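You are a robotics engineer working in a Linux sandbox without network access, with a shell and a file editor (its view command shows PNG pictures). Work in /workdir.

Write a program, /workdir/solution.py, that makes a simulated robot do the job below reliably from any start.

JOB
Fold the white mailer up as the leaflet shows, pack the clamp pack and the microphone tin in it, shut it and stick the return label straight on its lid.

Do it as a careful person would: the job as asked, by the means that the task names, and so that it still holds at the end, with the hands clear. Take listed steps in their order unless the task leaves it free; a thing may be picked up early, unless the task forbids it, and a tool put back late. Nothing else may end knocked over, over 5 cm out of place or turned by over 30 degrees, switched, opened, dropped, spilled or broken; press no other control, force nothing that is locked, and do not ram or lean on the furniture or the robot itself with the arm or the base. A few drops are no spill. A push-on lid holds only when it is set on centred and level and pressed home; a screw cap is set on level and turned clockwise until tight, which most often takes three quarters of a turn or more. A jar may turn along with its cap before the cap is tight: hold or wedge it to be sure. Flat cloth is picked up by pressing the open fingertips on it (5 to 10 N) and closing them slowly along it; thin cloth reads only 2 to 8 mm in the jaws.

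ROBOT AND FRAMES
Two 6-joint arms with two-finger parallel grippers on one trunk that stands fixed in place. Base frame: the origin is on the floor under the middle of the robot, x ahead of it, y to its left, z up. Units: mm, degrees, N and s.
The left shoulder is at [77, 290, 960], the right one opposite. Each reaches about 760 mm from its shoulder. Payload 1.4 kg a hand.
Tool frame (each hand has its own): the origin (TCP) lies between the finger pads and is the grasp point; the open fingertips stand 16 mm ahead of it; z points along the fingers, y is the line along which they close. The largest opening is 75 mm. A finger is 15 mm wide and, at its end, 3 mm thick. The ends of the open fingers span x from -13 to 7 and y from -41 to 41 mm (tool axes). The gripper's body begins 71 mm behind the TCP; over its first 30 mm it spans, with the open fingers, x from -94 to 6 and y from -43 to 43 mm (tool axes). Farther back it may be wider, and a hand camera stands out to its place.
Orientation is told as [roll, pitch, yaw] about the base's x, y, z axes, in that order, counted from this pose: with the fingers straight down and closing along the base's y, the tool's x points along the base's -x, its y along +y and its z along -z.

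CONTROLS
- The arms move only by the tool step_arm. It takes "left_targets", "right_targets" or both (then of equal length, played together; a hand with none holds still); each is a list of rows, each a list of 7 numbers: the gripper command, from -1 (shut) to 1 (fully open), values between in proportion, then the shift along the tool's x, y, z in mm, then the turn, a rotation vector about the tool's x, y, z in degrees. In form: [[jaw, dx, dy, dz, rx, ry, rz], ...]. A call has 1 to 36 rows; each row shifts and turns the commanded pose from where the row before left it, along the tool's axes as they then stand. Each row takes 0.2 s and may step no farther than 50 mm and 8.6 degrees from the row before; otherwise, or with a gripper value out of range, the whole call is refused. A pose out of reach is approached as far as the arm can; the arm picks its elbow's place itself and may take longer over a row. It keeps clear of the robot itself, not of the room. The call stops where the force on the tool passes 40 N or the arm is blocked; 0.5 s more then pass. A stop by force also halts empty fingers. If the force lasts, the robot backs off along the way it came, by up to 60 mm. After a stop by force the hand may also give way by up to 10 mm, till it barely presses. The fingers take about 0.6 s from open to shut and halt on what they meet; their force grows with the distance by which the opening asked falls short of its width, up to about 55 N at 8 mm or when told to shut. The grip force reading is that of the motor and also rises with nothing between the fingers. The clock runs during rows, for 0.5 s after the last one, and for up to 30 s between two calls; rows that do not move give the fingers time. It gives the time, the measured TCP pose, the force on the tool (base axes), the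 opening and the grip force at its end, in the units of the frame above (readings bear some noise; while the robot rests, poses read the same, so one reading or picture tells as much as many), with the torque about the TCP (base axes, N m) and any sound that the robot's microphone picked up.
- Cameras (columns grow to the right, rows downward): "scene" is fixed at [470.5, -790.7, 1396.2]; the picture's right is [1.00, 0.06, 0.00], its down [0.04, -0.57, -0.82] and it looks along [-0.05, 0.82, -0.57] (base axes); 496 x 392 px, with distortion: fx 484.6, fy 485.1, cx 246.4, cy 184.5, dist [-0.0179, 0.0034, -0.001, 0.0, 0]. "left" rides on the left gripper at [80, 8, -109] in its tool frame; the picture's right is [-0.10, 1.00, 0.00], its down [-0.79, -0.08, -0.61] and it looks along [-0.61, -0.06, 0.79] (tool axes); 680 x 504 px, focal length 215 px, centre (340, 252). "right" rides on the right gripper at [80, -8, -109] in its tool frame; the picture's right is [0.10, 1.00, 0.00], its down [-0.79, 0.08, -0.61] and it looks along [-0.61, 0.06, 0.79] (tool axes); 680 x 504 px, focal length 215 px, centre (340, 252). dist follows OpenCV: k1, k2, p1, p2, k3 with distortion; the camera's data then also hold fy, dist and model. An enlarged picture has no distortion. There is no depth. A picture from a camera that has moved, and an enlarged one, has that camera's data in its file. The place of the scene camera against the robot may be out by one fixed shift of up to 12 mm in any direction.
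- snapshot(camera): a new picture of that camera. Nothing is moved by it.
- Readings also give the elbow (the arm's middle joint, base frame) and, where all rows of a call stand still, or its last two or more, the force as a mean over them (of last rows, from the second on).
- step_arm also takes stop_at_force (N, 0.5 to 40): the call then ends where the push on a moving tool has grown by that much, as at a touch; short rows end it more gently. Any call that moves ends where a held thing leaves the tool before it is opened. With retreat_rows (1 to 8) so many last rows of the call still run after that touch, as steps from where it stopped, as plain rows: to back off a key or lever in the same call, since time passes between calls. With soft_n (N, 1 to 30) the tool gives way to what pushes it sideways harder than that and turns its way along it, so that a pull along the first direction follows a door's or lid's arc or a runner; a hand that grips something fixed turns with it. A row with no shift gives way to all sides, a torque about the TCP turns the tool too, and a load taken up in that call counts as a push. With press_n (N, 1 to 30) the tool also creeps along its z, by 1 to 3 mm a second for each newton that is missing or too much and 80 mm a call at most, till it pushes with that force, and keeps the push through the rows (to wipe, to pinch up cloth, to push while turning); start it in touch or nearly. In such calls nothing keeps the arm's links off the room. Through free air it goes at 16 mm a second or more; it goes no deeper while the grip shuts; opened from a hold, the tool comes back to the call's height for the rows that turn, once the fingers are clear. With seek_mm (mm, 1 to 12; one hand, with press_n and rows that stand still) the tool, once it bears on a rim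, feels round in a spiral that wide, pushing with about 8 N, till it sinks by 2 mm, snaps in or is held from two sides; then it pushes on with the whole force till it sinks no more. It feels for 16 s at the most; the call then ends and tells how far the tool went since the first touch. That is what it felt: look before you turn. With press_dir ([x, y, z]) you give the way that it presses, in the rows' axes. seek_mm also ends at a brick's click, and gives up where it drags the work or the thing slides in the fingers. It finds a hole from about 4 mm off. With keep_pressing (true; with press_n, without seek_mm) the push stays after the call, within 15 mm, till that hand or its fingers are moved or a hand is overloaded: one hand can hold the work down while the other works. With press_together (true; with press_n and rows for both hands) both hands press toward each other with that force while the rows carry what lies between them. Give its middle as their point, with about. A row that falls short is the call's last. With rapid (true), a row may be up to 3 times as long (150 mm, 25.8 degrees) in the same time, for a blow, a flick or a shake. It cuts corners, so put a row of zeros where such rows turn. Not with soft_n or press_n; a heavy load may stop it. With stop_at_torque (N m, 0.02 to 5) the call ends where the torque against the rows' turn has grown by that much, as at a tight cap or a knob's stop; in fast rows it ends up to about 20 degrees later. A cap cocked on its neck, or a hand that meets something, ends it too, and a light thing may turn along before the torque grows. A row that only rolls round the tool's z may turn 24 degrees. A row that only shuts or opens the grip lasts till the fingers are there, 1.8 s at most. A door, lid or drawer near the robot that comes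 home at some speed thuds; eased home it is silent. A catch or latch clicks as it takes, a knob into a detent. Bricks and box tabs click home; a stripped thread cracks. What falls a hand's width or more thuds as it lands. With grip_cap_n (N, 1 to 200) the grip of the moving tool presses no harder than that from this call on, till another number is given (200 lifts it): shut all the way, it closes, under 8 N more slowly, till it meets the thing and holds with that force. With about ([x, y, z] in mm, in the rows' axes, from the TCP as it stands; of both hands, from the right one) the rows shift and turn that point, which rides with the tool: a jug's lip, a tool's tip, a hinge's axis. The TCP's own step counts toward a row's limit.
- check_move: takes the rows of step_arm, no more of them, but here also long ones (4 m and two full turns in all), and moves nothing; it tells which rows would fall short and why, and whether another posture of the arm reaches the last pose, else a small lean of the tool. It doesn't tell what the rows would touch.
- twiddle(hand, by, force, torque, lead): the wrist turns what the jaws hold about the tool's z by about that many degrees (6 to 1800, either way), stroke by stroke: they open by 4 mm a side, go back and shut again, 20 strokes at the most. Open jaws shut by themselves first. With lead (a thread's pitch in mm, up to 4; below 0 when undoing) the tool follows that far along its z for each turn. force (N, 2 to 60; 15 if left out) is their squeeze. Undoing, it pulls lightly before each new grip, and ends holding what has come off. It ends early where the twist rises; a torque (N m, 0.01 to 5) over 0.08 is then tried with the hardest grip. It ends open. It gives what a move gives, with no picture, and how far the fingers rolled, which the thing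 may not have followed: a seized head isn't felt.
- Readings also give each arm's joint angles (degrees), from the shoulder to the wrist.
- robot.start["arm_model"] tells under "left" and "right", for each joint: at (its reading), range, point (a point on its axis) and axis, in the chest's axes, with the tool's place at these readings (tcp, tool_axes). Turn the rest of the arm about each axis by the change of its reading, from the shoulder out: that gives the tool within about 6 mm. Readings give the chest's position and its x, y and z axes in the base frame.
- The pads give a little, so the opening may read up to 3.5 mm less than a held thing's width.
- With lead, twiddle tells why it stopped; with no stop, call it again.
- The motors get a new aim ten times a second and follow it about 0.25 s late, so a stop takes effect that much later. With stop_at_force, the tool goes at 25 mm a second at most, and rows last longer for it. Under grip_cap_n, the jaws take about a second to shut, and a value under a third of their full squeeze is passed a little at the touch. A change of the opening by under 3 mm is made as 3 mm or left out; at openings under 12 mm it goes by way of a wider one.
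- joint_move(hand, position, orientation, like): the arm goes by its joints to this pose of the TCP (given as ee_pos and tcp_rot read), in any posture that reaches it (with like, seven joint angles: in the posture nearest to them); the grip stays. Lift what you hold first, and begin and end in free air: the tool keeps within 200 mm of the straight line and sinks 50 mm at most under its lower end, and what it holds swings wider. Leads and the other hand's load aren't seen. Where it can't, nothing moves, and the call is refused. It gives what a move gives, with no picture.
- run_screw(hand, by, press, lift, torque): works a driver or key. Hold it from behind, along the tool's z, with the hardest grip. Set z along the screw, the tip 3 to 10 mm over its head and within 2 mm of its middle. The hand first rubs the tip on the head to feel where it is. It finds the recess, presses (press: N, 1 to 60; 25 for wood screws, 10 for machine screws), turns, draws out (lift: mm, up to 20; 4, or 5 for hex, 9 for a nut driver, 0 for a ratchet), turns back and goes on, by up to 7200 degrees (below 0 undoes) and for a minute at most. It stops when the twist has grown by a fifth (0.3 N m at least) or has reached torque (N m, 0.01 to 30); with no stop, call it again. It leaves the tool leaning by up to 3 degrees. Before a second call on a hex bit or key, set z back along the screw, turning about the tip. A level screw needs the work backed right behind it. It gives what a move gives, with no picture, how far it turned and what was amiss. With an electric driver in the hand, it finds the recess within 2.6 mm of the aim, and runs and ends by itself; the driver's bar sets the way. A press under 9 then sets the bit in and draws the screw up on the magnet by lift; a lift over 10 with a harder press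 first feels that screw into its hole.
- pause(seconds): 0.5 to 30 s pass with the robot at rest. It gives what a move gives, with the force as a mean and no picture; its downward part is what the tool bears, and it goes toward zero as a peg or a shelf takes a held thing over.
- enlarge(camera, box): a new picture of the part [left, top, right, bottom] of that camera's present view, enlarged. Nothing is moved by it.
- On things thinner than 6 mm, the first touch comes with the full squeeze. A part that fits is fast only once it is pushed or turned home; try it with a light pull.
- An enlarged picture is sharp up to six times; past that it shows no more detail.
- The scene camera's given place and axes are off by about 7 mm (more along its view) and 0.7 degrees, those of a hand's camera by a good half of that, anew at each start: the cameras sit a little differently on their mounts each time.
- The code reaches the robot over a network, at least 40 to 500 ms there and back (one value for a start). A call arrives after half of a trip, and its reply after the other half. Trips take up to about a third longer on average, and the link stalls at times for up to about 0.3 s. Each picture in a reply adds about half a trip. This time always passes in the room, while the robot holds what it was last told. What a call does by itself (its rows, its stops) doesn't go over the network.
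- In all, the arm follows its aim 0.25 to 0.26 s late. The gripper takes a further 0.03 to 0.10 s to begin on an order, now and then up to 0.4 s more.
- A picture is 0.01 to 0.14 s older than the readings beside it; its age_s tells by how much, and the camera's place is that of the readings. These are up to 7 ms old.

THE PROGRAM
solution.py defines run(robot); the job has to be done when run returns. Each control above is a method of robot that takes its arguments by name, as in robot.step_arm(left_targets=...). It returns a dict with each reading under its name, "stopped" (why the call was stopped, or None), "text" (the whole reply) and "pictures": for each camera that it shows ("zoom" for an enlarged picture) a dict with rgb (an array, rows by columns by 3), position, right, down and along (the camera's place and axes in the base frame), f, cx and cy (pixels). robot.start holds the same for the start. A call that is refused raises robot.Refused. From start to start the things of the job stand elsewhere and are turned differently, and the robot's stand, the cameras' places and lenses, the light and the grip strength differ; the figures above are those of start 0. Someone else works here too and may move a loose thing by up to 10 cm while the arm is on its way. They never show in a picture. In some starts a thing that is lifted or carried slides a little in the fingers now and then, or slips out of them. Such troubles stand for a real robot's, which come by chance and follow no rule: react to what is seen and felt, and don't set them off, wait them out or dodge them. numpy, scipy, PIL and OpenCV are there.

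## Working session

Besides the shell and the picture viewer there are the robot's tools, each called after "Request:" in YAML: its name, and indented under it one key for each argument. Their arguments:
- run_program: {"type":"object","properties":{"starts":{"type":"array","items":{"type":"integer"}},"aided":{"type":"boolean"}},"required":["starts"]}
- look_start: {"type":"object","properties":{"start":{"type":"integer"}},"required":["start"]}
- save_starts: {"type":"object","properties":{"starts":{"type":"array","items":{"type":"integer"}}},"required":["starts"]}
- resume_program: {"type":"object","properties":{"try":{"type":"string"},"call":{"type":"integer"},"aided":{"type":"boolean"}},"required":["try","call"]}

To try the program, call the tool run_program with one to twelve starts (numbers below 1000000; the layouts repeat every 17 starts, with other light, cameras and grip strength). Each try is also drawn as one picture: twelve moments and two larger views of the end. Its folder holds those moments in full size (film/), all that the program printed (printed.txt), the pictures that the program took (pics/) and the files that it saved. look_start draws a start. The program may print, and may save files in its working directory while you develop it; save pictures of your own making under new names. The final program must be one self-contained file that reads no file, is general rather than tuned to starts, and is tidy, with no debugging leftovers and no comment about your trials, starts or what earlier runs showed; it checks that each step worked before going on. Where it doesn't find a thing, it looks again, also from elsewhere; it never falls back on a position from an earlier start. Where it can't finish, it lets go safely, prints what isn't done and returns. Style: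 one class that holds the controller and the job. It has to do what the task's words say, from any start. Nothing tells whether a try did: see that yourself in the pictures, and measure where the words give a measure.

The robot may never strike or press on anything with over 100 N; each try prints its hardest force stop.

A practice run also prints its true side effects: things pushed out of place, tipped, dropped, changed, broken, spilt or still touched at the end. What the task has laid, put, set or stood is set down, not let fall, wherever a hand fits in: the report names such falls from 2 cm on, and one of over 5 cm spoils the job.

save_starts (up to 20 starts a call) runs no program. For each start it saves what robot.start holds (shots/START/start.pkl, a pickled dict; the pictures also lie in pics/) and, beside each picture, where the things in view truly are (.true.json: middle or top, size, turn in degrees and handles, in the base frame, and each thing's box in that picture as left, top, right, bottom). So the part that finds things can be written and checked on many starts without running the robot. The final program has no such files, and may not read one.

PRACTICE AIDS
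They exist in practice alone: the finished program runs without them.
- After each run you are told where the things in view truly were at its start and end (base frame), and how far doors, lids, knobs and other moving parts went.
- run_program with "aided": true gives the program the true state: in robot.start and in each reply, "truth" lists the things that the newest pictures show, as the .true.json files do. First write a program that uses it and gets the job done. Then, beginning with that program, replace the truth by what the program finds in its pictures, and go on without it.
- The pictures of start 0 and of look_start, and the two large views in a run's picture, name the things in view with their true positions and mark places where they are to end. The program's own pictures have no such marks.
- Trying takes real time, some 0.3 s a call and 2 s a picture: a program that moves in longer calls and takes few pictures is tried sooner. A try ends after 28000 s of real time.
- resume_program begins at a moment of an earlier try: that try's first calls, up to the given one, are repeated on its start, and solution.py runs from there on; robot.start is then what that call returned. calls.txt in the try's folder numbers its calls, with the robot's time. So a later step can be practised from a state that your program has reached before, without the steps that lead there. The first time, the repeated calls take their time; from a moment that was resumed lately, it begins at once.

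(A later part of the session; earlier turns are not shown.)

```bash
cd /workdir && cat dev/fold.py
```

```text
    # ---------------------------------------------------------------- poses in the mailer's frame

    def pose(self, place, R, force=(0, 0, 0), lever=(0, 0, 0)):
        """A pose of the tips from a place and a force in the mailer's axes; the force acts `lever` away from them."""
        force = self.box_R @ np.array(force, float)
        return self.at(*place), R, np.r_[force, np.cross(self.box_R @ np.array(lever, float) / 1000, force)]

    def turned(self, R, w):
        return self.box_R @ turn(*w) @ self.box_R.T @ R

    def slanted(self, hand, outward, back, roll=0.0):
        """The hand leans to its side and toward the front; its camera faces the front, or with roll 90 that side."""
        return self.box_R @ turn(-SIDE[hand] * outward) @ turn(y=-back) @ turn(z=-SIDE[hand] * roll) @ DOWN

    def roomy(self, near, far):
        """A lean toward the robot, which has to be the less the nearer to it the mailer lies."""
        return np.interp(self.box_p[0], [340, 375], [near, far])

    def aside(self, hand, *rolls):
        """Put the hand out of the way, at each of these rolls in turn; at roll 0 its camera overlooks the mailer."""
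        self.go(hand, *[self.pose((-10, SIDE[hand] * 210, 135), self.slanted(hand, 20, 5, roll)) for roll in rolls], step=40, rest=1)
        self.anchor(hand)

    def outside(self, panel, spot, angles, behind=4.0):
        """Where a fingertip touches a panel's outside, at a spot of the flat blank, and the way that it pushes."""
        M, t = self.frame(panel, angles)
        return M @ np.r_[spot, CARD / 2 - behind] + t, M[:, 2]

    def stiffness(self, hand, way):
        """The force per millimetre with which the arm resists a push along this direction."""
        points, axes = self.chain(hand, self.joints(hand))[2:]
        levers = np.cross(axes, (self.tip(hand)[0] - points) / 1000) @ way
        return 1e-3 / (levers ** 2 / STIFFNESS).sum()

    def sweep(self, hand, path, stops, force, most=10.0):
        """Push a panel through these angles, the harder the more the tip lags; path(angle): place, way, orientation."""
        for a, b in zip(stops, stops[1:] + stops[-1:] * 2):
            steps = [path(angle) for angle in np.linspace(a, b, int(abs(b - a) / 12) + 2)[1:]]
            self.go(hand, *[(*self.pose(place, R, force * way), *jaw) for place, way, R, *jaw in steps], step=15, rest=1)
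            way = self.box_R @ steps[-1][1]
            lag = (self.goal[hand][0] - self.tip(hand)[0]) @ way
            if b == stops[-1]: self.say('sweep %.0f %.1fN lag %.0f' % (b, force, lag), hand)  # dev
            if any(np.linalg.norm(self.goal[h][0] - self.tip(h)[0]) > 24 + 8 * (h == hand) for h in HANDS):
                raise RuntimeError('the mailer gave way instead of its crease')
            if b == stops[-1] and lag < 3:
                break
            force = np.clip(force + 0.9 * lag * self.stiffness(hand, way), 0, most)
        return force

    def hold(self, hand, u, v, R, force=18.0, jaw=0.0):
        """Press the mailer to the table with shut fingertips."""
        down = self.touch(*self.pose((u, v, CARD), R, -force * UP))
        self.go(hand, self.pose((u, v, 100), R), down[0], jaw=jaw, rest=1)
        self.settle(hand, *down[0], within=3, tries=1)
        self.confirm(hand)
        self.go(hand, *down[1:])

    def lift(self, hand, height=100.0):
        p, R = self.tip(hand)[0], self.goal[hand][1]
        self.go(hand, (p, R), (np.r_[p[:2], TABLE + height], R))

    # ---------------------------------------------------------------- the flat blank

    def cage(self, hand, diagonal, route, press):
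        """The poses in which a fingertip feels its way into a corner of the blank and leads it on a route, or None."""
        flip = SIDE[hand] * np.array([diagonal, 1, 0])
        places = [self.at(*(flip * c)) for c in ((72, 150, 0), (70, 140, 0), (68, 132, 0), (62, 131, 0))]
        places += [p + R @ (flip * [56, 130, 0]) for p, R in route]
        for lean, roll in product((5, 12, -8, 20, -20, 28, 36, 44), (0, -80 * SIDE[hand], 80 * SIDE[hand])):
            poses = [(p + UP, self.stance(hand, p, lean, 0, roll), press * np.r_[0.55 * unit(p - last - 1e-3 * UP)[:2], -1])
                     for p, last in zip(places, places[:1] + places)]
            poses = [(poses[0][0] + z * UP, poses[0][1]) for z in (90, 16)] + poses
            if self.reaches(hand, poses + [(poses[-1][0] + 70 * UP, poses[-1][1])]):
                return poses
        return None

    def steer(self, target, heading, press):
        """Slide the flat blank to a place and a heading, caged between two fingertips in opposite corners."""
        swing = turn_of(self.box_R)[2] - heading
        route, better = self.route(target, np.clip(swing, -60, 60)), 1 if (swing > 0) == (abs(swing) > 12) else -1
        for share, diagonal in product((1, 2, 3), (better, -better)):
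            poses = {h: self.cage(h, diagonal, route[:1 + len(route) // share], press) for h in HANDS}
            if all(poses.values()):
                break
        else:
            raise RuntimeError('the corners of the blank are out of reach')
        self.log('   diagonal', diagonal, better, share)
        self.move(**{h: poses[h][:2] for h in HANDS}, jaw=dict.fromkeys(HANDS, 0), rest=1)
        for h in HANDS:
            self.settle(h, *poses[h][1], within=2.5)
        self.confirm(*HANDS)
        self.move(**{h: self.touch(*poses[h][2]) + poses[h][3:] for h in HANDS}, rest=1)
        for _ in range(2):
            self.say('steered', *HANDS)
            lag = {h: (poses[h][-1][0] - self.tip(h)[0]) * [1, 1, 0] for h in HANDS}
            if 4 < max(map(np.linalg.norm, lag.values())) < 45:
                self.move(**{h: [(self.goal[h][0] + lag[h], *poses[h][-1][1:])] for h in HANDS}, step=8, rest=1)
        self.move(**{h: [(self.tip(h)[0] + z * UP, self.goal[h][1]) for z in (0, 12, 70)] for h in HANDS}, rest=1)

    def prise(self, hand):
        """Raise the front wall: one finger, the heel, bears on the base while the other, the toe, lifts the edge.

        Close to the robot the push has to slant forward, or its commanded pose would meet the robot's body.
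        """
        def on_toe(u, angle, force, z=0.0):
            lever = turn(y=angle) @ [-OPEN / 2, 0, 0]
            return self.pose([u, SIDE[hand] * 45, z] - lever, self.turned(R, (0, angle, 0)), force, lever)

        def on_heel(angle, width, press, share=0.9):
            lever = turn(y=angle) @ [width / 2, 0, 0]
            force = press * np.array([slant * np.interp(angle, [11, 28], [1, 0]), 0, -1])
            return self.pose([width - 109, SIDE[hand] * 45, CARD] - lever, self.turned(R, (0, angle, 0)), force, share * lever)

        slant = 0.0
        for tilt, lean in product((44, 40, 36), (19, 24, 14, 9)):
            R = self.slanted(hand, lean, 0, 90)
            if not any(self.hindrance(hand, [pose]) for pose in (on_toe(-116, -8, -4 * UP), on_heel(tilt + 1, 66, 28))):
                break
        down = self.touch(*on_toe(-116, -8, -4 * UP))
        self.go(hand, on_toe(-116, -8, 0 * UP, 60), down[0], jaw=OPEN, rest=1, grip_cap_n=200)
        self.settle(hand, *down[0], within=1.5, tries=2)
        self.confirm(hand)
        press = min(30, 98 * self.stiffness(hand, UP))
        while slant < 0.25 and self.hindrance(hand, [on_heel(-2.3, OPEN, press + 2, 0.2)]):
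            slant += 0.04
        self.go(hand, *self.touch(*on_toe(-116, -8, -4 * UP))[1:], on_toe(-107, -8, (1, 0, -4)),
                on_toe(-107, -3, (1, 0, -6)), on_heel(-2.3, OPEN, press, 0.2), step=5)
        self.go(hand, jaw=0, rest=2, grip_cap_n=0.43 * press)
        width = self.width(hand)
        self.say('pinch %d %d %.2f %.0fN %.0fN' % (tilt, lean, slant, press, self.state[hand + '_grasp_force']), hand)
        if width < 55:
            raise RuntimeError('the finger has slid over the edge')
        self.go(hand, *[on_heel(a, width, press) for a in np.r_[4, np.linspace(11, tilt, 5)]], swing=8.3)
        self.say('tilt %.0fN' % self.state[hand + '_grasp_force'], hand)
        self.go(hand, (*on_heel(tilt - 5, OPEN, 8), OPEN), jaw=self.width(hand) + 3, grip_cap_n=200, rest=1)
        p, tilted = on_heel(tilt - 6, OPEN, 0)[:2]
        self.go(hand, (p, tilted), (p + 60 * UP, R))

    # ---------------------------------------------------------------- walls and ears

    def raise_front(self):
        self.aside('right', 45)
        self.hold('left', 22, 42, self.slanted('left', 39, 0, 90), 26)
        R = self.slanted('right', 27, self.roomy(0, 8), 85)

        def wall(angle):
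            edge, way = self.outside('front', (-109, -45), {'front': angle}, 2)
            face = self.outside('front', (-51.4 - 43, -45), {'front': angle})[0]
            return (edge - [0, 0, 16], unit(way + [0.4, 0, 0]), R) if angle < 75 else (face, way, R)

        self.go('right', self.pose((-105, -50, 70), R), self.pose((-120, -46, 30), R), self.pose((-120, -46, 14), R), jaw=0, rest=1)
        self.go('right', self.pose((-114, -46, 5), R), self.pose(wall(22)[0], R, (1.5, 0, 0)), step=5)
        force = self.sweep('right', wall, [22, 50, 90, 115, 138], 4)
        for force in np.arange(force + 3, 28, 3.5):
            u, _, z = self.local(self.tip('right')[0])
            place, way, _ = wall(max(135, np.degrees(np.arctan2(z - 1.5, -51.4 - u)) + 9))
            self.go('right', self.pose(place, R, force * way), rest=2)
            self.say('flat %d' % force, 'right')
            if np.linalg.norm(self.state['right_ft_force']) > 29:
                break
        self.go('right', self.pose(place, R, force * way), rest=12)
        self.say('flat', 'right')
        self.go('right', *[self.pose(wall(a)[0], R) for a in np.linspace(145, 76, 6)], step=20)
        self.lift('right')
        self.lift('left')
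        self.angle.update({'front': 95, 'left front ear': -42, 'right front ear': -42})

    def tilted(self, hand, place, R, press, back, tilt):
        """The pose of a hand that holds the mailer and has rolled it about the lower edge on that hand's side."""
        place = place + back * unit(UP - self.box_R.T @ R[:, 2])
        edge, roll = np.array([0, SIDE[hand] * 90.0, 0]), (-SIDE[hand] * tilt, 0, 0)
        return self.pose(edge + turn(*roll) @ (place - edge), self.turned(R, roll), -press * UP)

    def by_front(self, hand, angle, press=0.0, back=0.0, tilt=0.0, lean=24.0):
        """The pose of a hand that holds the front wall at this angle."""
        R = self.turned(self.slanted(hand, lean, 0, 90), (0, angle - 90, 0))
        place = self.outside('front', (-72 - lean / 3, SIDE[hand] * (57 - 0.38 * lean)), {'front': angle}, 0)[0]
        return self.tilted(hand, place, R, press, back, tilt)

    def by_rim(self, hand, angle, press=0.0, back=0.0):
        """The pose of a hand that holds the front wall and keeps out of the way of the lid."""
        return self.by_front(hand, angle, press, back, lean=42)

    def by_ear(self, hand, angle, press=0.0, back=0.0, tilt=0.0, ear=88.0, lean=-38.0):
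        """The pose of a hand that holds the back wall at this angle by its ear."""
        R = self.turned(self.slanted(hand, 90 - ear, lean), (0, -angle, 0))
        panel = hand + ' back ear'
        place = self.outside(panel, (81, SIDE[hand] * 104), {'back': angle, panel: ear}, 0)[0]
        return self.tilted(hand, place, R, press, back, tilt)

    def by_side(self, hand, angle=90.0, press=0.0, back=0.0, tilt=0.0):
        """The pose of a hand that holds the double wall on its side, which stands square whatever the angle."""
        R = self.slanted(hand, 0, 53)
        return self.tilted(hand, np.array([2, SIDE[hand] * 80, 33]), R, press, back, tilt)

    def grip(self, hand, by, angle, jaw=40.0):
        """Take hold of a panel; by(hand, angle) is the pose for it."""
        way = [by(hand, angle, back=back) for back in (80, 45)]
        self.go(hand, *(way if self.track(hand, way, 40, 8) else way[1:]), jaw=jaw, rest=1)
        self.settle(hand, *by(hand, angle, back=45)[:2], within=3, tries=1)
        if not self.grips:
            self.confirm(hand)
        self.go(hand, by(hand, angle), step=15, rest=1)
        self.clamp(hand, by)

    def clamp(self, hand, by):
        self.go(hand, jaw=0, rest=2)
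        self.grips[hand] = by
        self.say('gripped', hand)
        if self.width(hand) < 1:
            raise RuntimeError('the fingers missed the card')

    def carry(self, hand, angle, target):
        """Slide the mailer, which this hand holds, to a place and square to the robot."""
        place = self.local(self.tip(hand)[0])
        self.box_p, self.box_R = target, np.eye(3)
        p, R = self.at(*place), self.grips[hand](hand, angle)[1]
        self.go(hand, (p, R), step=10, rest=1)
        self.settle(hand, p, R, within=4)
        self.box_p = self.box_p + (self.tip(hand)[0] - p) * [1, 1, 0]
        self.say('carried', hand)

    def release(self, hand, angle=90.0):
        by = self.grips.pop(hand, None)
        if by:
            self.go(hand, by(hand, angle), jaw=30, rest=2)
            self.go(hand, by(hand, angle, back=45), by(hand, angle, back=80))

    def fold_ear(self, hand, end, top=180):
        side, panel = SIDE[hand], '%s %s ear' % (hand, end)
        start = self.angle[panel]
        stances = {'front': ([12, 25, 36, 36, 32], [self.roomy(9, 18), self.roomy(9, 14), 8, -5, -18], [95, 85, 35, 0, 0]),
                   'back': ([33, 33, 34, 34, 25], [3, 3, 3, 6, 10], [0, 0, 0, 0, 0])}[end]

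        def ear(angle, behind=5.0):
            R = self.slanted(hand, *[np.interp(angle, [-40, 0, 60, 110, 160], a) for a in stances])
            return *self.outside(panel, (80 if end == 'back' else -73, side * 116), {**self.angle, panel: angle}, behind), R

        p, _, R = ear(start, 16)
        away = -self.box_R.T @ R[:, 2]
        self.go(hand, self.pose(p + 40 * away + 65 * UP, R), self.pose(p + 40 * away + 15 * UP, R), self.pose(p, R), jaw=0)
        self.sweep(hand, ear, [start] + [a for a in (10, 60, 120, 160) if a > start + 25] + [top], 1.5, 4)
        p, way, R = ear(top)
        away = -self.box_R.T @ R[:, 2]
        self.go(hand, self.pose(p, R), self.pose(p - 12 * way, R), self.pose(p - 15 * way + 75 * away, R))
        self.angle[panel] = 92

    def crease_ear(self, hand, holder):
        """Bend a back ear up, which the holder offers by tilting the mailer."""
        def astride(lean, v, z, jaw):
            return *self.pose((80, SIDE[hand] * v, z), self.slanted(hand, lean, 10)), jaw

        by_ear = partial(self.by_ear, lean=10)
        self.go(holder, self.by_front(holder, 90, 1, tilt=18), rest=1)
        self.go(hand, astride(45, 160, 130, OPEN), astride(50, 138, 84, OPEN), rest=1)
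        self.go(hand, astride(50, 118, 60, OPEN), astride(50, 96, 54, OPEN), step=12)
        self.go(hand, astride(45, 98, 56, 0), step=1, rest=3)
        self.say('pinched', hand)
        self.move(**{holder: [self.by_front(holder, 90, 3)], hand: [by_ear(hand, 0, ear=70)]}, step=10, swing=4, rest=1)
        self.go(hand, by_ear(hand, 0, 1, ear=102), rest=1)
        self.say('bent', hand)
        self.go(hand, by_ear(hand, 0, ear=75), by_ear(hand, 0, ear=55))
        self.go(hand, by_ear(hand, 0, ear=55), jaw=30, rest=1)
        self.go(hand, by_ear(hand, 0, back=70, ear=55))
        self.angle[hand + ' back ear'] = 52

    def lift_back(self, hand):
        """Raise the back wall by an ear; from flat the wrist needs two grips for it."""
        start = self.angle['back']
        if start < 18:
            by_ear = partial(self.by_ear, lean=np.interp(self.box_p[0], [350, 385], [-8, 0]))
            self.grip(hand, by_ear, start, 36)
            self.go(hand, *[by_ear(hand, a, 3, ear=90) for a in np.linspace(start, 60, 8)], rest=1)
            self.say('lifted', hand)
            start = 27
            self.go(hand, *[by_ear(hand, a, ear=90) for a in np.linspace(52, start, 4)])
            self.go(hand, jaw=30, rest=2)
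            self.go(hand, self.by_ear(hand, start), rest=1)
            self.clamp(hand, self.by_ear)
        else:
            self.grip(hand, self.by_ear, start, 36)
        self.go(hand, *[self.by_ear(hand, a, 3) for a in np.linspace(start, 85, 8)], rest=1)
        self.angle['back'] = 85
        self.say('swung', hand)

    def at_side(self, hand, v, z, lean, jaw, force=(0, 0), finger=-1, u=-9):
        """The pose in which a fingertip (1: inner, -1: outer) stands at v and z, on the hand's side of the mailer."""
        side = SIDE[hand]
        place = np.array([u, side * v, z]) + finger * (turn(-side * lean) @ [0, side, 0]) * jaw / 2
        R = self.turned(self.slanted(hand, lean, np.interp(v, [105, 170], [30, 15])), (0, 0, 1.5 * side * min(lean, 0)))
        return *self.pose(place, R, (0, side * force[0], force[1])), jaw

    def astride(self, hand, top, inner, reach, low, force):
        """The outer fingertip leans on the outer wall, `low` above the table; the other bears on the inner wall."""
        angles = {hand + ' outer': 90, hand + ' top': top, hand + ' inner': inner}
        _, v, z = self.outside(hand + ' inner', (0, SIDE[hand] * (147.1 + reach)), angles, 1.5)[0]
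        across, up = 85 - SIDE[hand] * v, z - low
        return self.at_side(hand, 85, low, np.degrees(np.arctan2(up, across)), np.hypot(across, up), force)

    def raise_side(self, hand, tilt):
        """Raise a side wall from below, while the other hand tilts the mailer, and crease its top strip."""
        side, holder = SIDE[hand], OTHER[hand]
        by, finger = self.grips[holder], partial(self.at_side, hand, finger=1, u=-16)

        def flap(outer, top, lean, jaw, force):
            p, way = self.outside(hand + ' inner', (0, side * 186), {hand + ' outer': outer, hand + ' top': top}, 3)
            return finger(side * p[1], p[2], lean, jaw, force * way[1:] * [side, 1])

        end = 295 * np.array([np.cos(np.radians(tilt - 2)), np.sin(np.radians(tilt - 2))]) - [90, 0]
        self.go(holder, by(holder, 94, 4), by(holder, 94, 4, tilt=tilt), rest=1)
        self.say('tilted', holder)
        self.go(hand, *[finger(end[0] + v, end[1] + z, 50, 0) for v, z in ((34, 40), (22, -26), (-18, -34))], step=20)
        self.say('under', hand)
        self.move(**{holder: [by(holder, 85, 7)], hand: [finger(*((175, 28) if tilt < 15 else (140, 56)), 50, 0, (-0.5, 0.5))]},
                  step=8, swing=4, rest=1)
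        self.say('down', hand)
        self.go(hand, finger(132, 62, 50, 0, (-1, 1)), finger(104, 90, 52, 0, (-1, 1)), flap(88, 20, 55, 10, 1.5), step=15)
        self.go(holder, by(holder, 92, 7))
        self.angle.update({'back': 90, hand + ' outer': 88, hand + ' top': 20, hand + ' inner': 15})
        self.say('a', hand)
        self.see([self.view(hand)], hand + ' outer')
        if self.angle[hand + ' outer'] < 50:
            raise RuntimeError('the side wall has not come up')
        self.go(hand, flap(90, 35, 58, 60, 2.5), self.astride(hand, 35, 18, 38, 34, (-4, -2)), step=10, rest=1)
        self.say('b', hand)
        self.go(hand, self.astride(hand, 60, 25, 28, 37, (-3, -4)), self.astride(hand, 85, 20, 18, 40, (-2, -6)), swing=3, rest=2)
        self.say('d', hand)

    def catch_side(self, hand):
        """Get astride a side wall that has sprung back half rolled, and push it upright."""
        holder = OTHER[hand]
        self.go(holder, self.grips[holder](holder, 86, 7))
        self.go(hand, *[self.at_side(hand, v, z, 39, 50) for v, z in ((175, 85), (150, 55))], step=20)
        self.go(hand, *[self.at_side(hand, v, z, 39, 50, (-f, 0)) for v, z, f in ((126, 30, 0), (105, 30, 1), (88, 35, 3))], step=8)
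        self.go(holder, self.grips[holder](holder, 92, 7))
        self.say('a', hand)
        self.go(hand, self.at_side(hand, 85, 43, 45, 36, (-3, 0)), step=5)
        self.say('d', hand)

    def roll_side(self, hand, tilt):
        """Roll an inner wall over the ears and close the fingers on it, so that its tab drops into the slot."""
        fingers, clicks = partial(self.at_side, hand), self.clicks
        if self.angle[hand + ' top'] + self.angle[hand + ' inner'] < 45:
            self.raise_side(hand, tilt)
        else:
            self.catch_side(hand)
        self.go(hand, self.astride(hand, 90, 40, 30, 33, (-2, -3)), fingers(88, 25, -8, 33, (-1, -1)), swing=4, rest=1)
        self.say('f', hand)
        self.go(hand, fingers(88, 24, -8, 24, (-1, 0)), fingers(88, 24, -7, 14, (-1, 0)), fingers(86, 24, -2, 10), swing=1, rest=2)
        self.say('i', hand)
        self.go(hand, fingers(85, 24, 3, 10, (0, -8)), swing=3, rest=2)
        self.say('j', hand)
        self.seat_tab(hand, clicks)
        self.angle.update({hand + ' outer': 90, hand + ' top': 84, hand + ' inner': 96})

    def seat_tab(self, hand, clicks):
        """Ease the fingers and stroke the inner wall down with them, till its tab clicks."""
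        fingers = partial(self.at_side, hand)
        for jaw in (11, 10, 12):
            if self.clicks > clicks:
                break
            self.go(hand, fingers(86, 28, 0, 15), rest=2)
            self.say('eased', hand)
            self.go(hand, fingers(86, 26, 3, jaw), rest=1)
            self.say('closed', hand)
            self.go(hand, fingers(85, 18, 5, jaw, (0, -4)), step=3, rest=2)
            self.say('k', hand)

    def squeeze(self, hand):
        """Squeeze a double wall till its tab stands over the slot."""
        self.go(hand, self.pose((-9, SIDE[hand] * 80, 24), self.slanted(hand, 1, 30)), jaw=0, rest=4, grip_cap_n=22)
        self.say('squeezed', hand)
        self.go(hand, jaw=30, rest=2, grip_cap_n=200)
        self.say('open', hand)

    def press_home(self, hand):
        """Press on the top of a double wall, so that its tab goes home in the slot."""
        side, R = SIDE[hand], self.slanted(hand, 52, 25)
        self.go(hand, self.pose((-9, side * 68, 95), R), jaw=0, rest=1)
        self.go(hand, *self.touch(*self.pose((-9, side * 66, 60), R, (0, 0, -12))), jaw=0, rest=3)
        self.say('pressed', hand)
        self.lift(hand, 110)

    # ---------------------------------------------------------------- the lid

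    def by_wing(self, hand, angle, press=0.0, back=0.0):
        """The pose of a hand that holds a wing of the upright lid at this angle."""
        R = self.turned(self.slanted(hand, 52, 0, 90), (0, 0, SIDE[hand] * angle))
        place = self.outside(hand + ' wing', (163, SIDE[hand] * 92), {'back': 90, hand + ' wing': angle}, 0)[0]
        return self.tilted(hand, place, R, press, back, 0)

    def by_flap(self, hand, angle, press=0.0, back=0.0):
        """The pose of a hand that holds the tuck flap at this angle; the upright lid leans back as it bends."""
        lid = -0.14 * angle
        R = self.turned(self.slanted(hand, 30, 0, 90), (0, -angle - lid, 0))
        place = self.outside('flap', (225, SIDE[hand] * 46), {'back': 90, 'lid': lid, 'flap': angle}, 0)[0]
        return self.tilted(hand, place, R, press, back, 0)

    def crease(self, hand, by, angle):
        """Take a flat panel between the fingers, bend it to this angle and let it spring back."""
        self.grip(hand, by, 0, 50)
        self.go(hand, *[by(hand, a) for a in np.linspace(0, angle, 10)], rest=1)
        self.say('bent', hand)
        self.go(hand, *[by(hand, a) for a in np.linspace(angle - 10, angle / 2, 4)])
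        self.release(hand, angle / 2)

    def fold_wing(self, hand):
        """Push a creased wing round with the front finger, the other being behind the lid, and pinch it flat."""
        side = SIDE[hand]

        def finger(u, v, jaw, force=0.0):
            return *self.pose((u + jaw / 2, side * v, 110), self.slanted(hand, np.interp(v, [50, 100], [64, 52]), 0, 90), (0, -side * force, 0)), jaw

        p, R = finger(26, 120, 44)[:2]
        self.go(hand, (p + self.box_R @ [-5, side * 25, 35], R), finger(26, 120, 44), jaw=44, rest=1)
        self.settle(hand, p, R, within=2.5, tries=2)
        self.go(hand, finger(24, 85, 44, 0.5), finger(23, 65, 42, 2.5), finger(26, 45, 34, 2.5), step=12, rest=1)
        self.say('pushed', hand)
        self.go(hand, finger(38, 36, 20, 1), finger(48, 34, 0), step=4, rest=3)
        self.say('flat', hand)
        self.go(hand, finger(30, 42, 30), finger(28, 70, 34), finger(28, 120, 34), step=15)
        self.go(hand, (p + self.box_R @ [0, side * 40, 45], R))
        self.angle[hand + ' wing'] = 91

    def back_up(self, hand):
        """Stand two fingertips behind the back wall, the lower one on the table, so that the mailer cannot slide."""
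        side, R = SIDE[hand], self.slanted(hand, 45, 0)
        lever = np.array([0, side * 20.0, -20])
        place = np.array([64, side * 25, 2]) - lever
        self.go(hand, self.pose((90, side * 150, 120), R), self.pose((78, side * 12, 45), R), jaw=56, rest=1)
        self.settle(hand, self.at(*place) + 8 * UP, R, within=1.5, tries=2)
        self.go(hand, *self.touch(*self.pose(self.local(self.goal[hand][0]) - 8 * UP, R, -8 * UP, lever))[2:], rest=1)
        self.say('block', hand)

    def corner(self, hand, lid, flap, pitch, jaw):
        """The pose with the front fingertip on the tuck flap and the other one behind or on the lid."""
        place = self.outside('flap', (245.5, 0), {'back': 90, 'lid': lid, 'flap': flap}, 1.5)[0] + turn(y=-pitch) @ [jaw / 2, 0, 2]
        return *self.pose(place, self.turned(self.slanted(hand, 34, 0, 90), (0, -pitch, 0))), jaw

    def fold_flap(self, hand):
        """Push the creased flap down till it makes a corner with the lid, and pinch that corner."""
        start = np.array([self.angle['lid'], self.angle['flap'], max(self.angle['lid'] - 8, 0)])
        lid = max(start[0] - 8, 20)
        end = np.array([lid, TUCK_BEND - 2, lid - 24])
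        p, R = self.corner(hand, *start, TUCK_JAW + 15)[:2]
        self.go(hand, (p + self.box_R @ [0, SIDE[hand] * 120, 25], R), (p + 25 * UP, R), jaw=TUCK_JAW + 15, rest=1)
        self.settle(hand, p + 15 * UP, R, within=2)
        self.confirm(hand)
        self.guide(hand, [self.corner(hand, *step, TUCK_JAW + 15) for step in np.linspace(start, end, 8)]
                   + [self.corner(hand, *end, TUCK_JAW + spare) for spare in (15, 7, 0)])
        self.angle.update({'lid': lid, 'flap': TUCK_BEND})
        self.say('pinched', hand)

    def lead_in(self, hand):
        """Lower the lid by the pinched corner, and watch that the flap passes inside the front wall."""
        place, jaw, aim, flap, doubts = (self.box_p, self.box_R), TUCK_JAW, self.angle['lid'], 0, 0
        while True:
            self.see([self.view(hand)], 'lid', 'flap', play=24)
            self.say('lid %d' % aim, hand)
            lid = self.angle['lid']
            flap = max(self.angle['flap'], flap - 4) if lid > 58 else self.angle['flap']
            if lid > 64 and flap > 98 and self.tip(hand)[0][2] < TABLE + 90:
                return
            doubts = doubts + 1 if flap < (96 if lid > 58 else 80) else 0
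            if doubts > (lid <= 58) or aim > 76:
                raise RuntimeError('the flap does not go into the mailer')
            if flap < np.interp(lid, [30, 45, 55, 62], [106, TUCK_BEND, TUCK_BEND, 102]):
                jaw -= 3
            steps = aim + np.array([3] if doubts or (lid > 50 and flap < 104) else [5, 10] if lid < 42 else [4])
            self.box_p, self.box_R = place
            self.guide(hand, [self.corner(hand, step, TUCK_BEND + 4, step - 24, jaw) for step in steps])
            self.angle.update({'lid': lid + steps[-1] - aim, 'flap': max(flap, 102)})
            aim = steps[-1]

    def on_lid(self, hand, angle, press=0.0):
        place = self.outside('lid', (158.6, SIDE[hand] * 42), {'back': 90, 'lid': angle}, 2)[0]
        return self.pose(place, self.slanted(hand, 30, 8), -press * UP)

    def press_lid(self, hand, other=None):
        """Set the fingertips on the lid, so that the other hand can let go of it, and press it home."""
        p, R, load = self.on_lid(hand, self.angle['lid'], 4)
        self.go(hand, (p + self.box_R @ [10, SIDE[hand] * 20, 50], R), *self.touch(p, R, load), jaw=0, rest=1)
        self.say('taken', hand)
        if other:
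            p, R = self.tip(other)[0], self.goal[other][1]
            self.go(other, (p - 15 * R[:, 2], R, [], 45), (p - 45 * R[:, 2] + 35 * UP, R), step=10)
        for press in (6, 10, 15):
            self.go(hand, self.on_lid(hand, 90, press), step=5, rest=2)
            self.say('press', hand)
        self.lift(hand, 130)
        self.angle.update({'lid': 90, 'flap': 88})
```

```bash
cd /workdir && cat tmp/t12.py && cat ed.py && cat build.py
```

```text
exec(open('/workdir/tmp/off.py').read())
import re
rows=[]
for d in sorted(glob.glob('/workdir/runs/1[01]*')):
    try: L=open(d+'/lines.txt').read()
    except Exception: continue
    if L.count('on lid')<2 or L.count('held 0')!=1: continue
    P=pickle.load(open(d+'/log.pkl','rb'))[0]; T={}
    for p in P[-12:]: T.update({plain(t['name']):t for t in p['truth'] or []})
    lab,lid,m=T['return label'],T.get('lid',T['white mailer']),T['white mailer']; R=turn(z=m['yaw']+90); o=R.T@(np.array(lab['centre'])-lid['centre'])
    h=re.search(r'held [\d.]+ (-?\d+) (-?\d+) (-?\d+) (-?\d+)\n(?:.*\n)*?.*see q[\d.]+ moved \d+ err (-?\d+),(-?\d+),(-?\d+)',L)
    ov=re.search(r'over R\((-?\d+),(-?\d+),(-?\d+)\)',L); la=re.search(r'laid R\((-?\d+),(-?\d+),(-?\d+)\)',L)
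    r=[*o[:2],(lab['yaw']-m['yaw']+90)%180-90,*map(float,h.groups()[1:]),*map(float,la.groups())]; rows.append(r)
    print(d[-13:],'du,dv,skew %.0f %.0f %.0f | along,across,skew %d %d %d | box err %d %d %d | laid %d %d %d'%tuple(r))
X=np.array(rows); print(X.mean(0),X.std(0))
for k,cols in ((0,[3,6]),(1,[4,7]),(2,[5,8])):
    A_=np.c_[X[:,cols],np.ones(len(X))]; c=np.linalg.lstsq(A_,X[:,k],rcond=None)[0]; print(k,np.round(c,2).tolist(),(A_@c-X[:,k]).std().round(1))
def sub(f,a,b,n=1):
    f='/workdir/'+f; s=open(f).read(); assert s.count(a)==n,(f,a,s.count(a)); open(f,'w').write(s.replace(a,b))
def fn(f,name,new):
    """replace a method"""
    import re
    f='/workdir/'+f; s=open(f).read(); a=s.index('    def %s('%name)
    m=re.search(r'\n\n(    def |    @|    # ---)',s[a:]); b=a+m.start()+1 if m else len(s)
    open(f,'w').write(s[:a]+new.lstrip('\n')+s[b:])
# build.py [out]: the final, self-contained program from the dev chain
import re,sys,ast
HEAD='''"""Fold the white mailer, pack the clamp pack and the microphone tin in it, shut it and stick the return label on.

The hands are first gauged against the flat blank, whose outline is known from the leaflet. From then on a model of
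the mailer (its place and the angle of each crease) is fitted to the hand cameras' pictures after every step, and a
step is repeated till the pictures show it done. Card springs back, so most creases are bent well past square.
"""
'''
src=''.join(open('/workdir/dev/'+f).read() for f in ('core.py','see.py','fit.py','things.py','fold.py','job.py'))
src='\n'.join(l for l in src.split('\n') if not re.search(r'self\.say\(|self\.log\(|self\.on_look|# dev',l))
src=HEAD+src.rstrip('\n')+'\n\n\ndef run(robot):\n    MailerJob(robot).work()\n'
from wrap import wrap
flat=src; src,rest=wrap(src); assert ast.dump(ast.parse(flat))==ast.dump(ast.parse(src)); print(*rest,sep='\n')
tree=ast.parse(src)
names=[n.id for n in ast.walk(tree) if isinstance(n,ast.Name) and isinstance(n.ctx,ast.Load)]+[n.attr for n in ast.walk(tree) if isinstance(n,ast.Attribute) and isinstance(n.ctx,ast.Load)]
for n in ast.walk(tree):
    if isinstance(n,ast.FunctionDef):
        if n.name not in names and n.name not in ('run','__init__'): print('unused function',n.name)
        loads={m.id for m in ast.walk(n) if isinstance(m,ast.Name) and isinstance(m.ctx,ast.Load)}
        for v in {m.id for m in ast.walk(n) if isinstance(m,ast.Name) and isinstance(m.ctx,ast.Store)}|{a.arg for a in n.args.args}:
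            if v not in loads and v not in('_','self'): print('unused',v,'in',n.name)
    if isinstance(n,(ast.Import,ast.ImportFrom)):
        for a in n.names:
            if (a.asname or a.name) not in names: print('unused import',a.name)
    if isinstance(n,ast.Attribute) and isinstance(n.ctx,ast.Store) and n.attr not in names: print('unused attribute',n.attr)
for n in tree.body:
    if isinstance(n,ast.Assign) and isinstance(n.targets[0],ast.Name) and n.targets[0].id not in names: print('unused constant',n.targets[0].id)
L=src.split('\n'); print(len(L),'lines; over 120:',sum(len(l)>120 for l in L),'over 130:',sum(len(l)>130 for l in L),'max',max(map(len,L)))
open(sys.argv[1] if len(sys.argv)>1 else '/workdir/solution.py','w').write(src)
```

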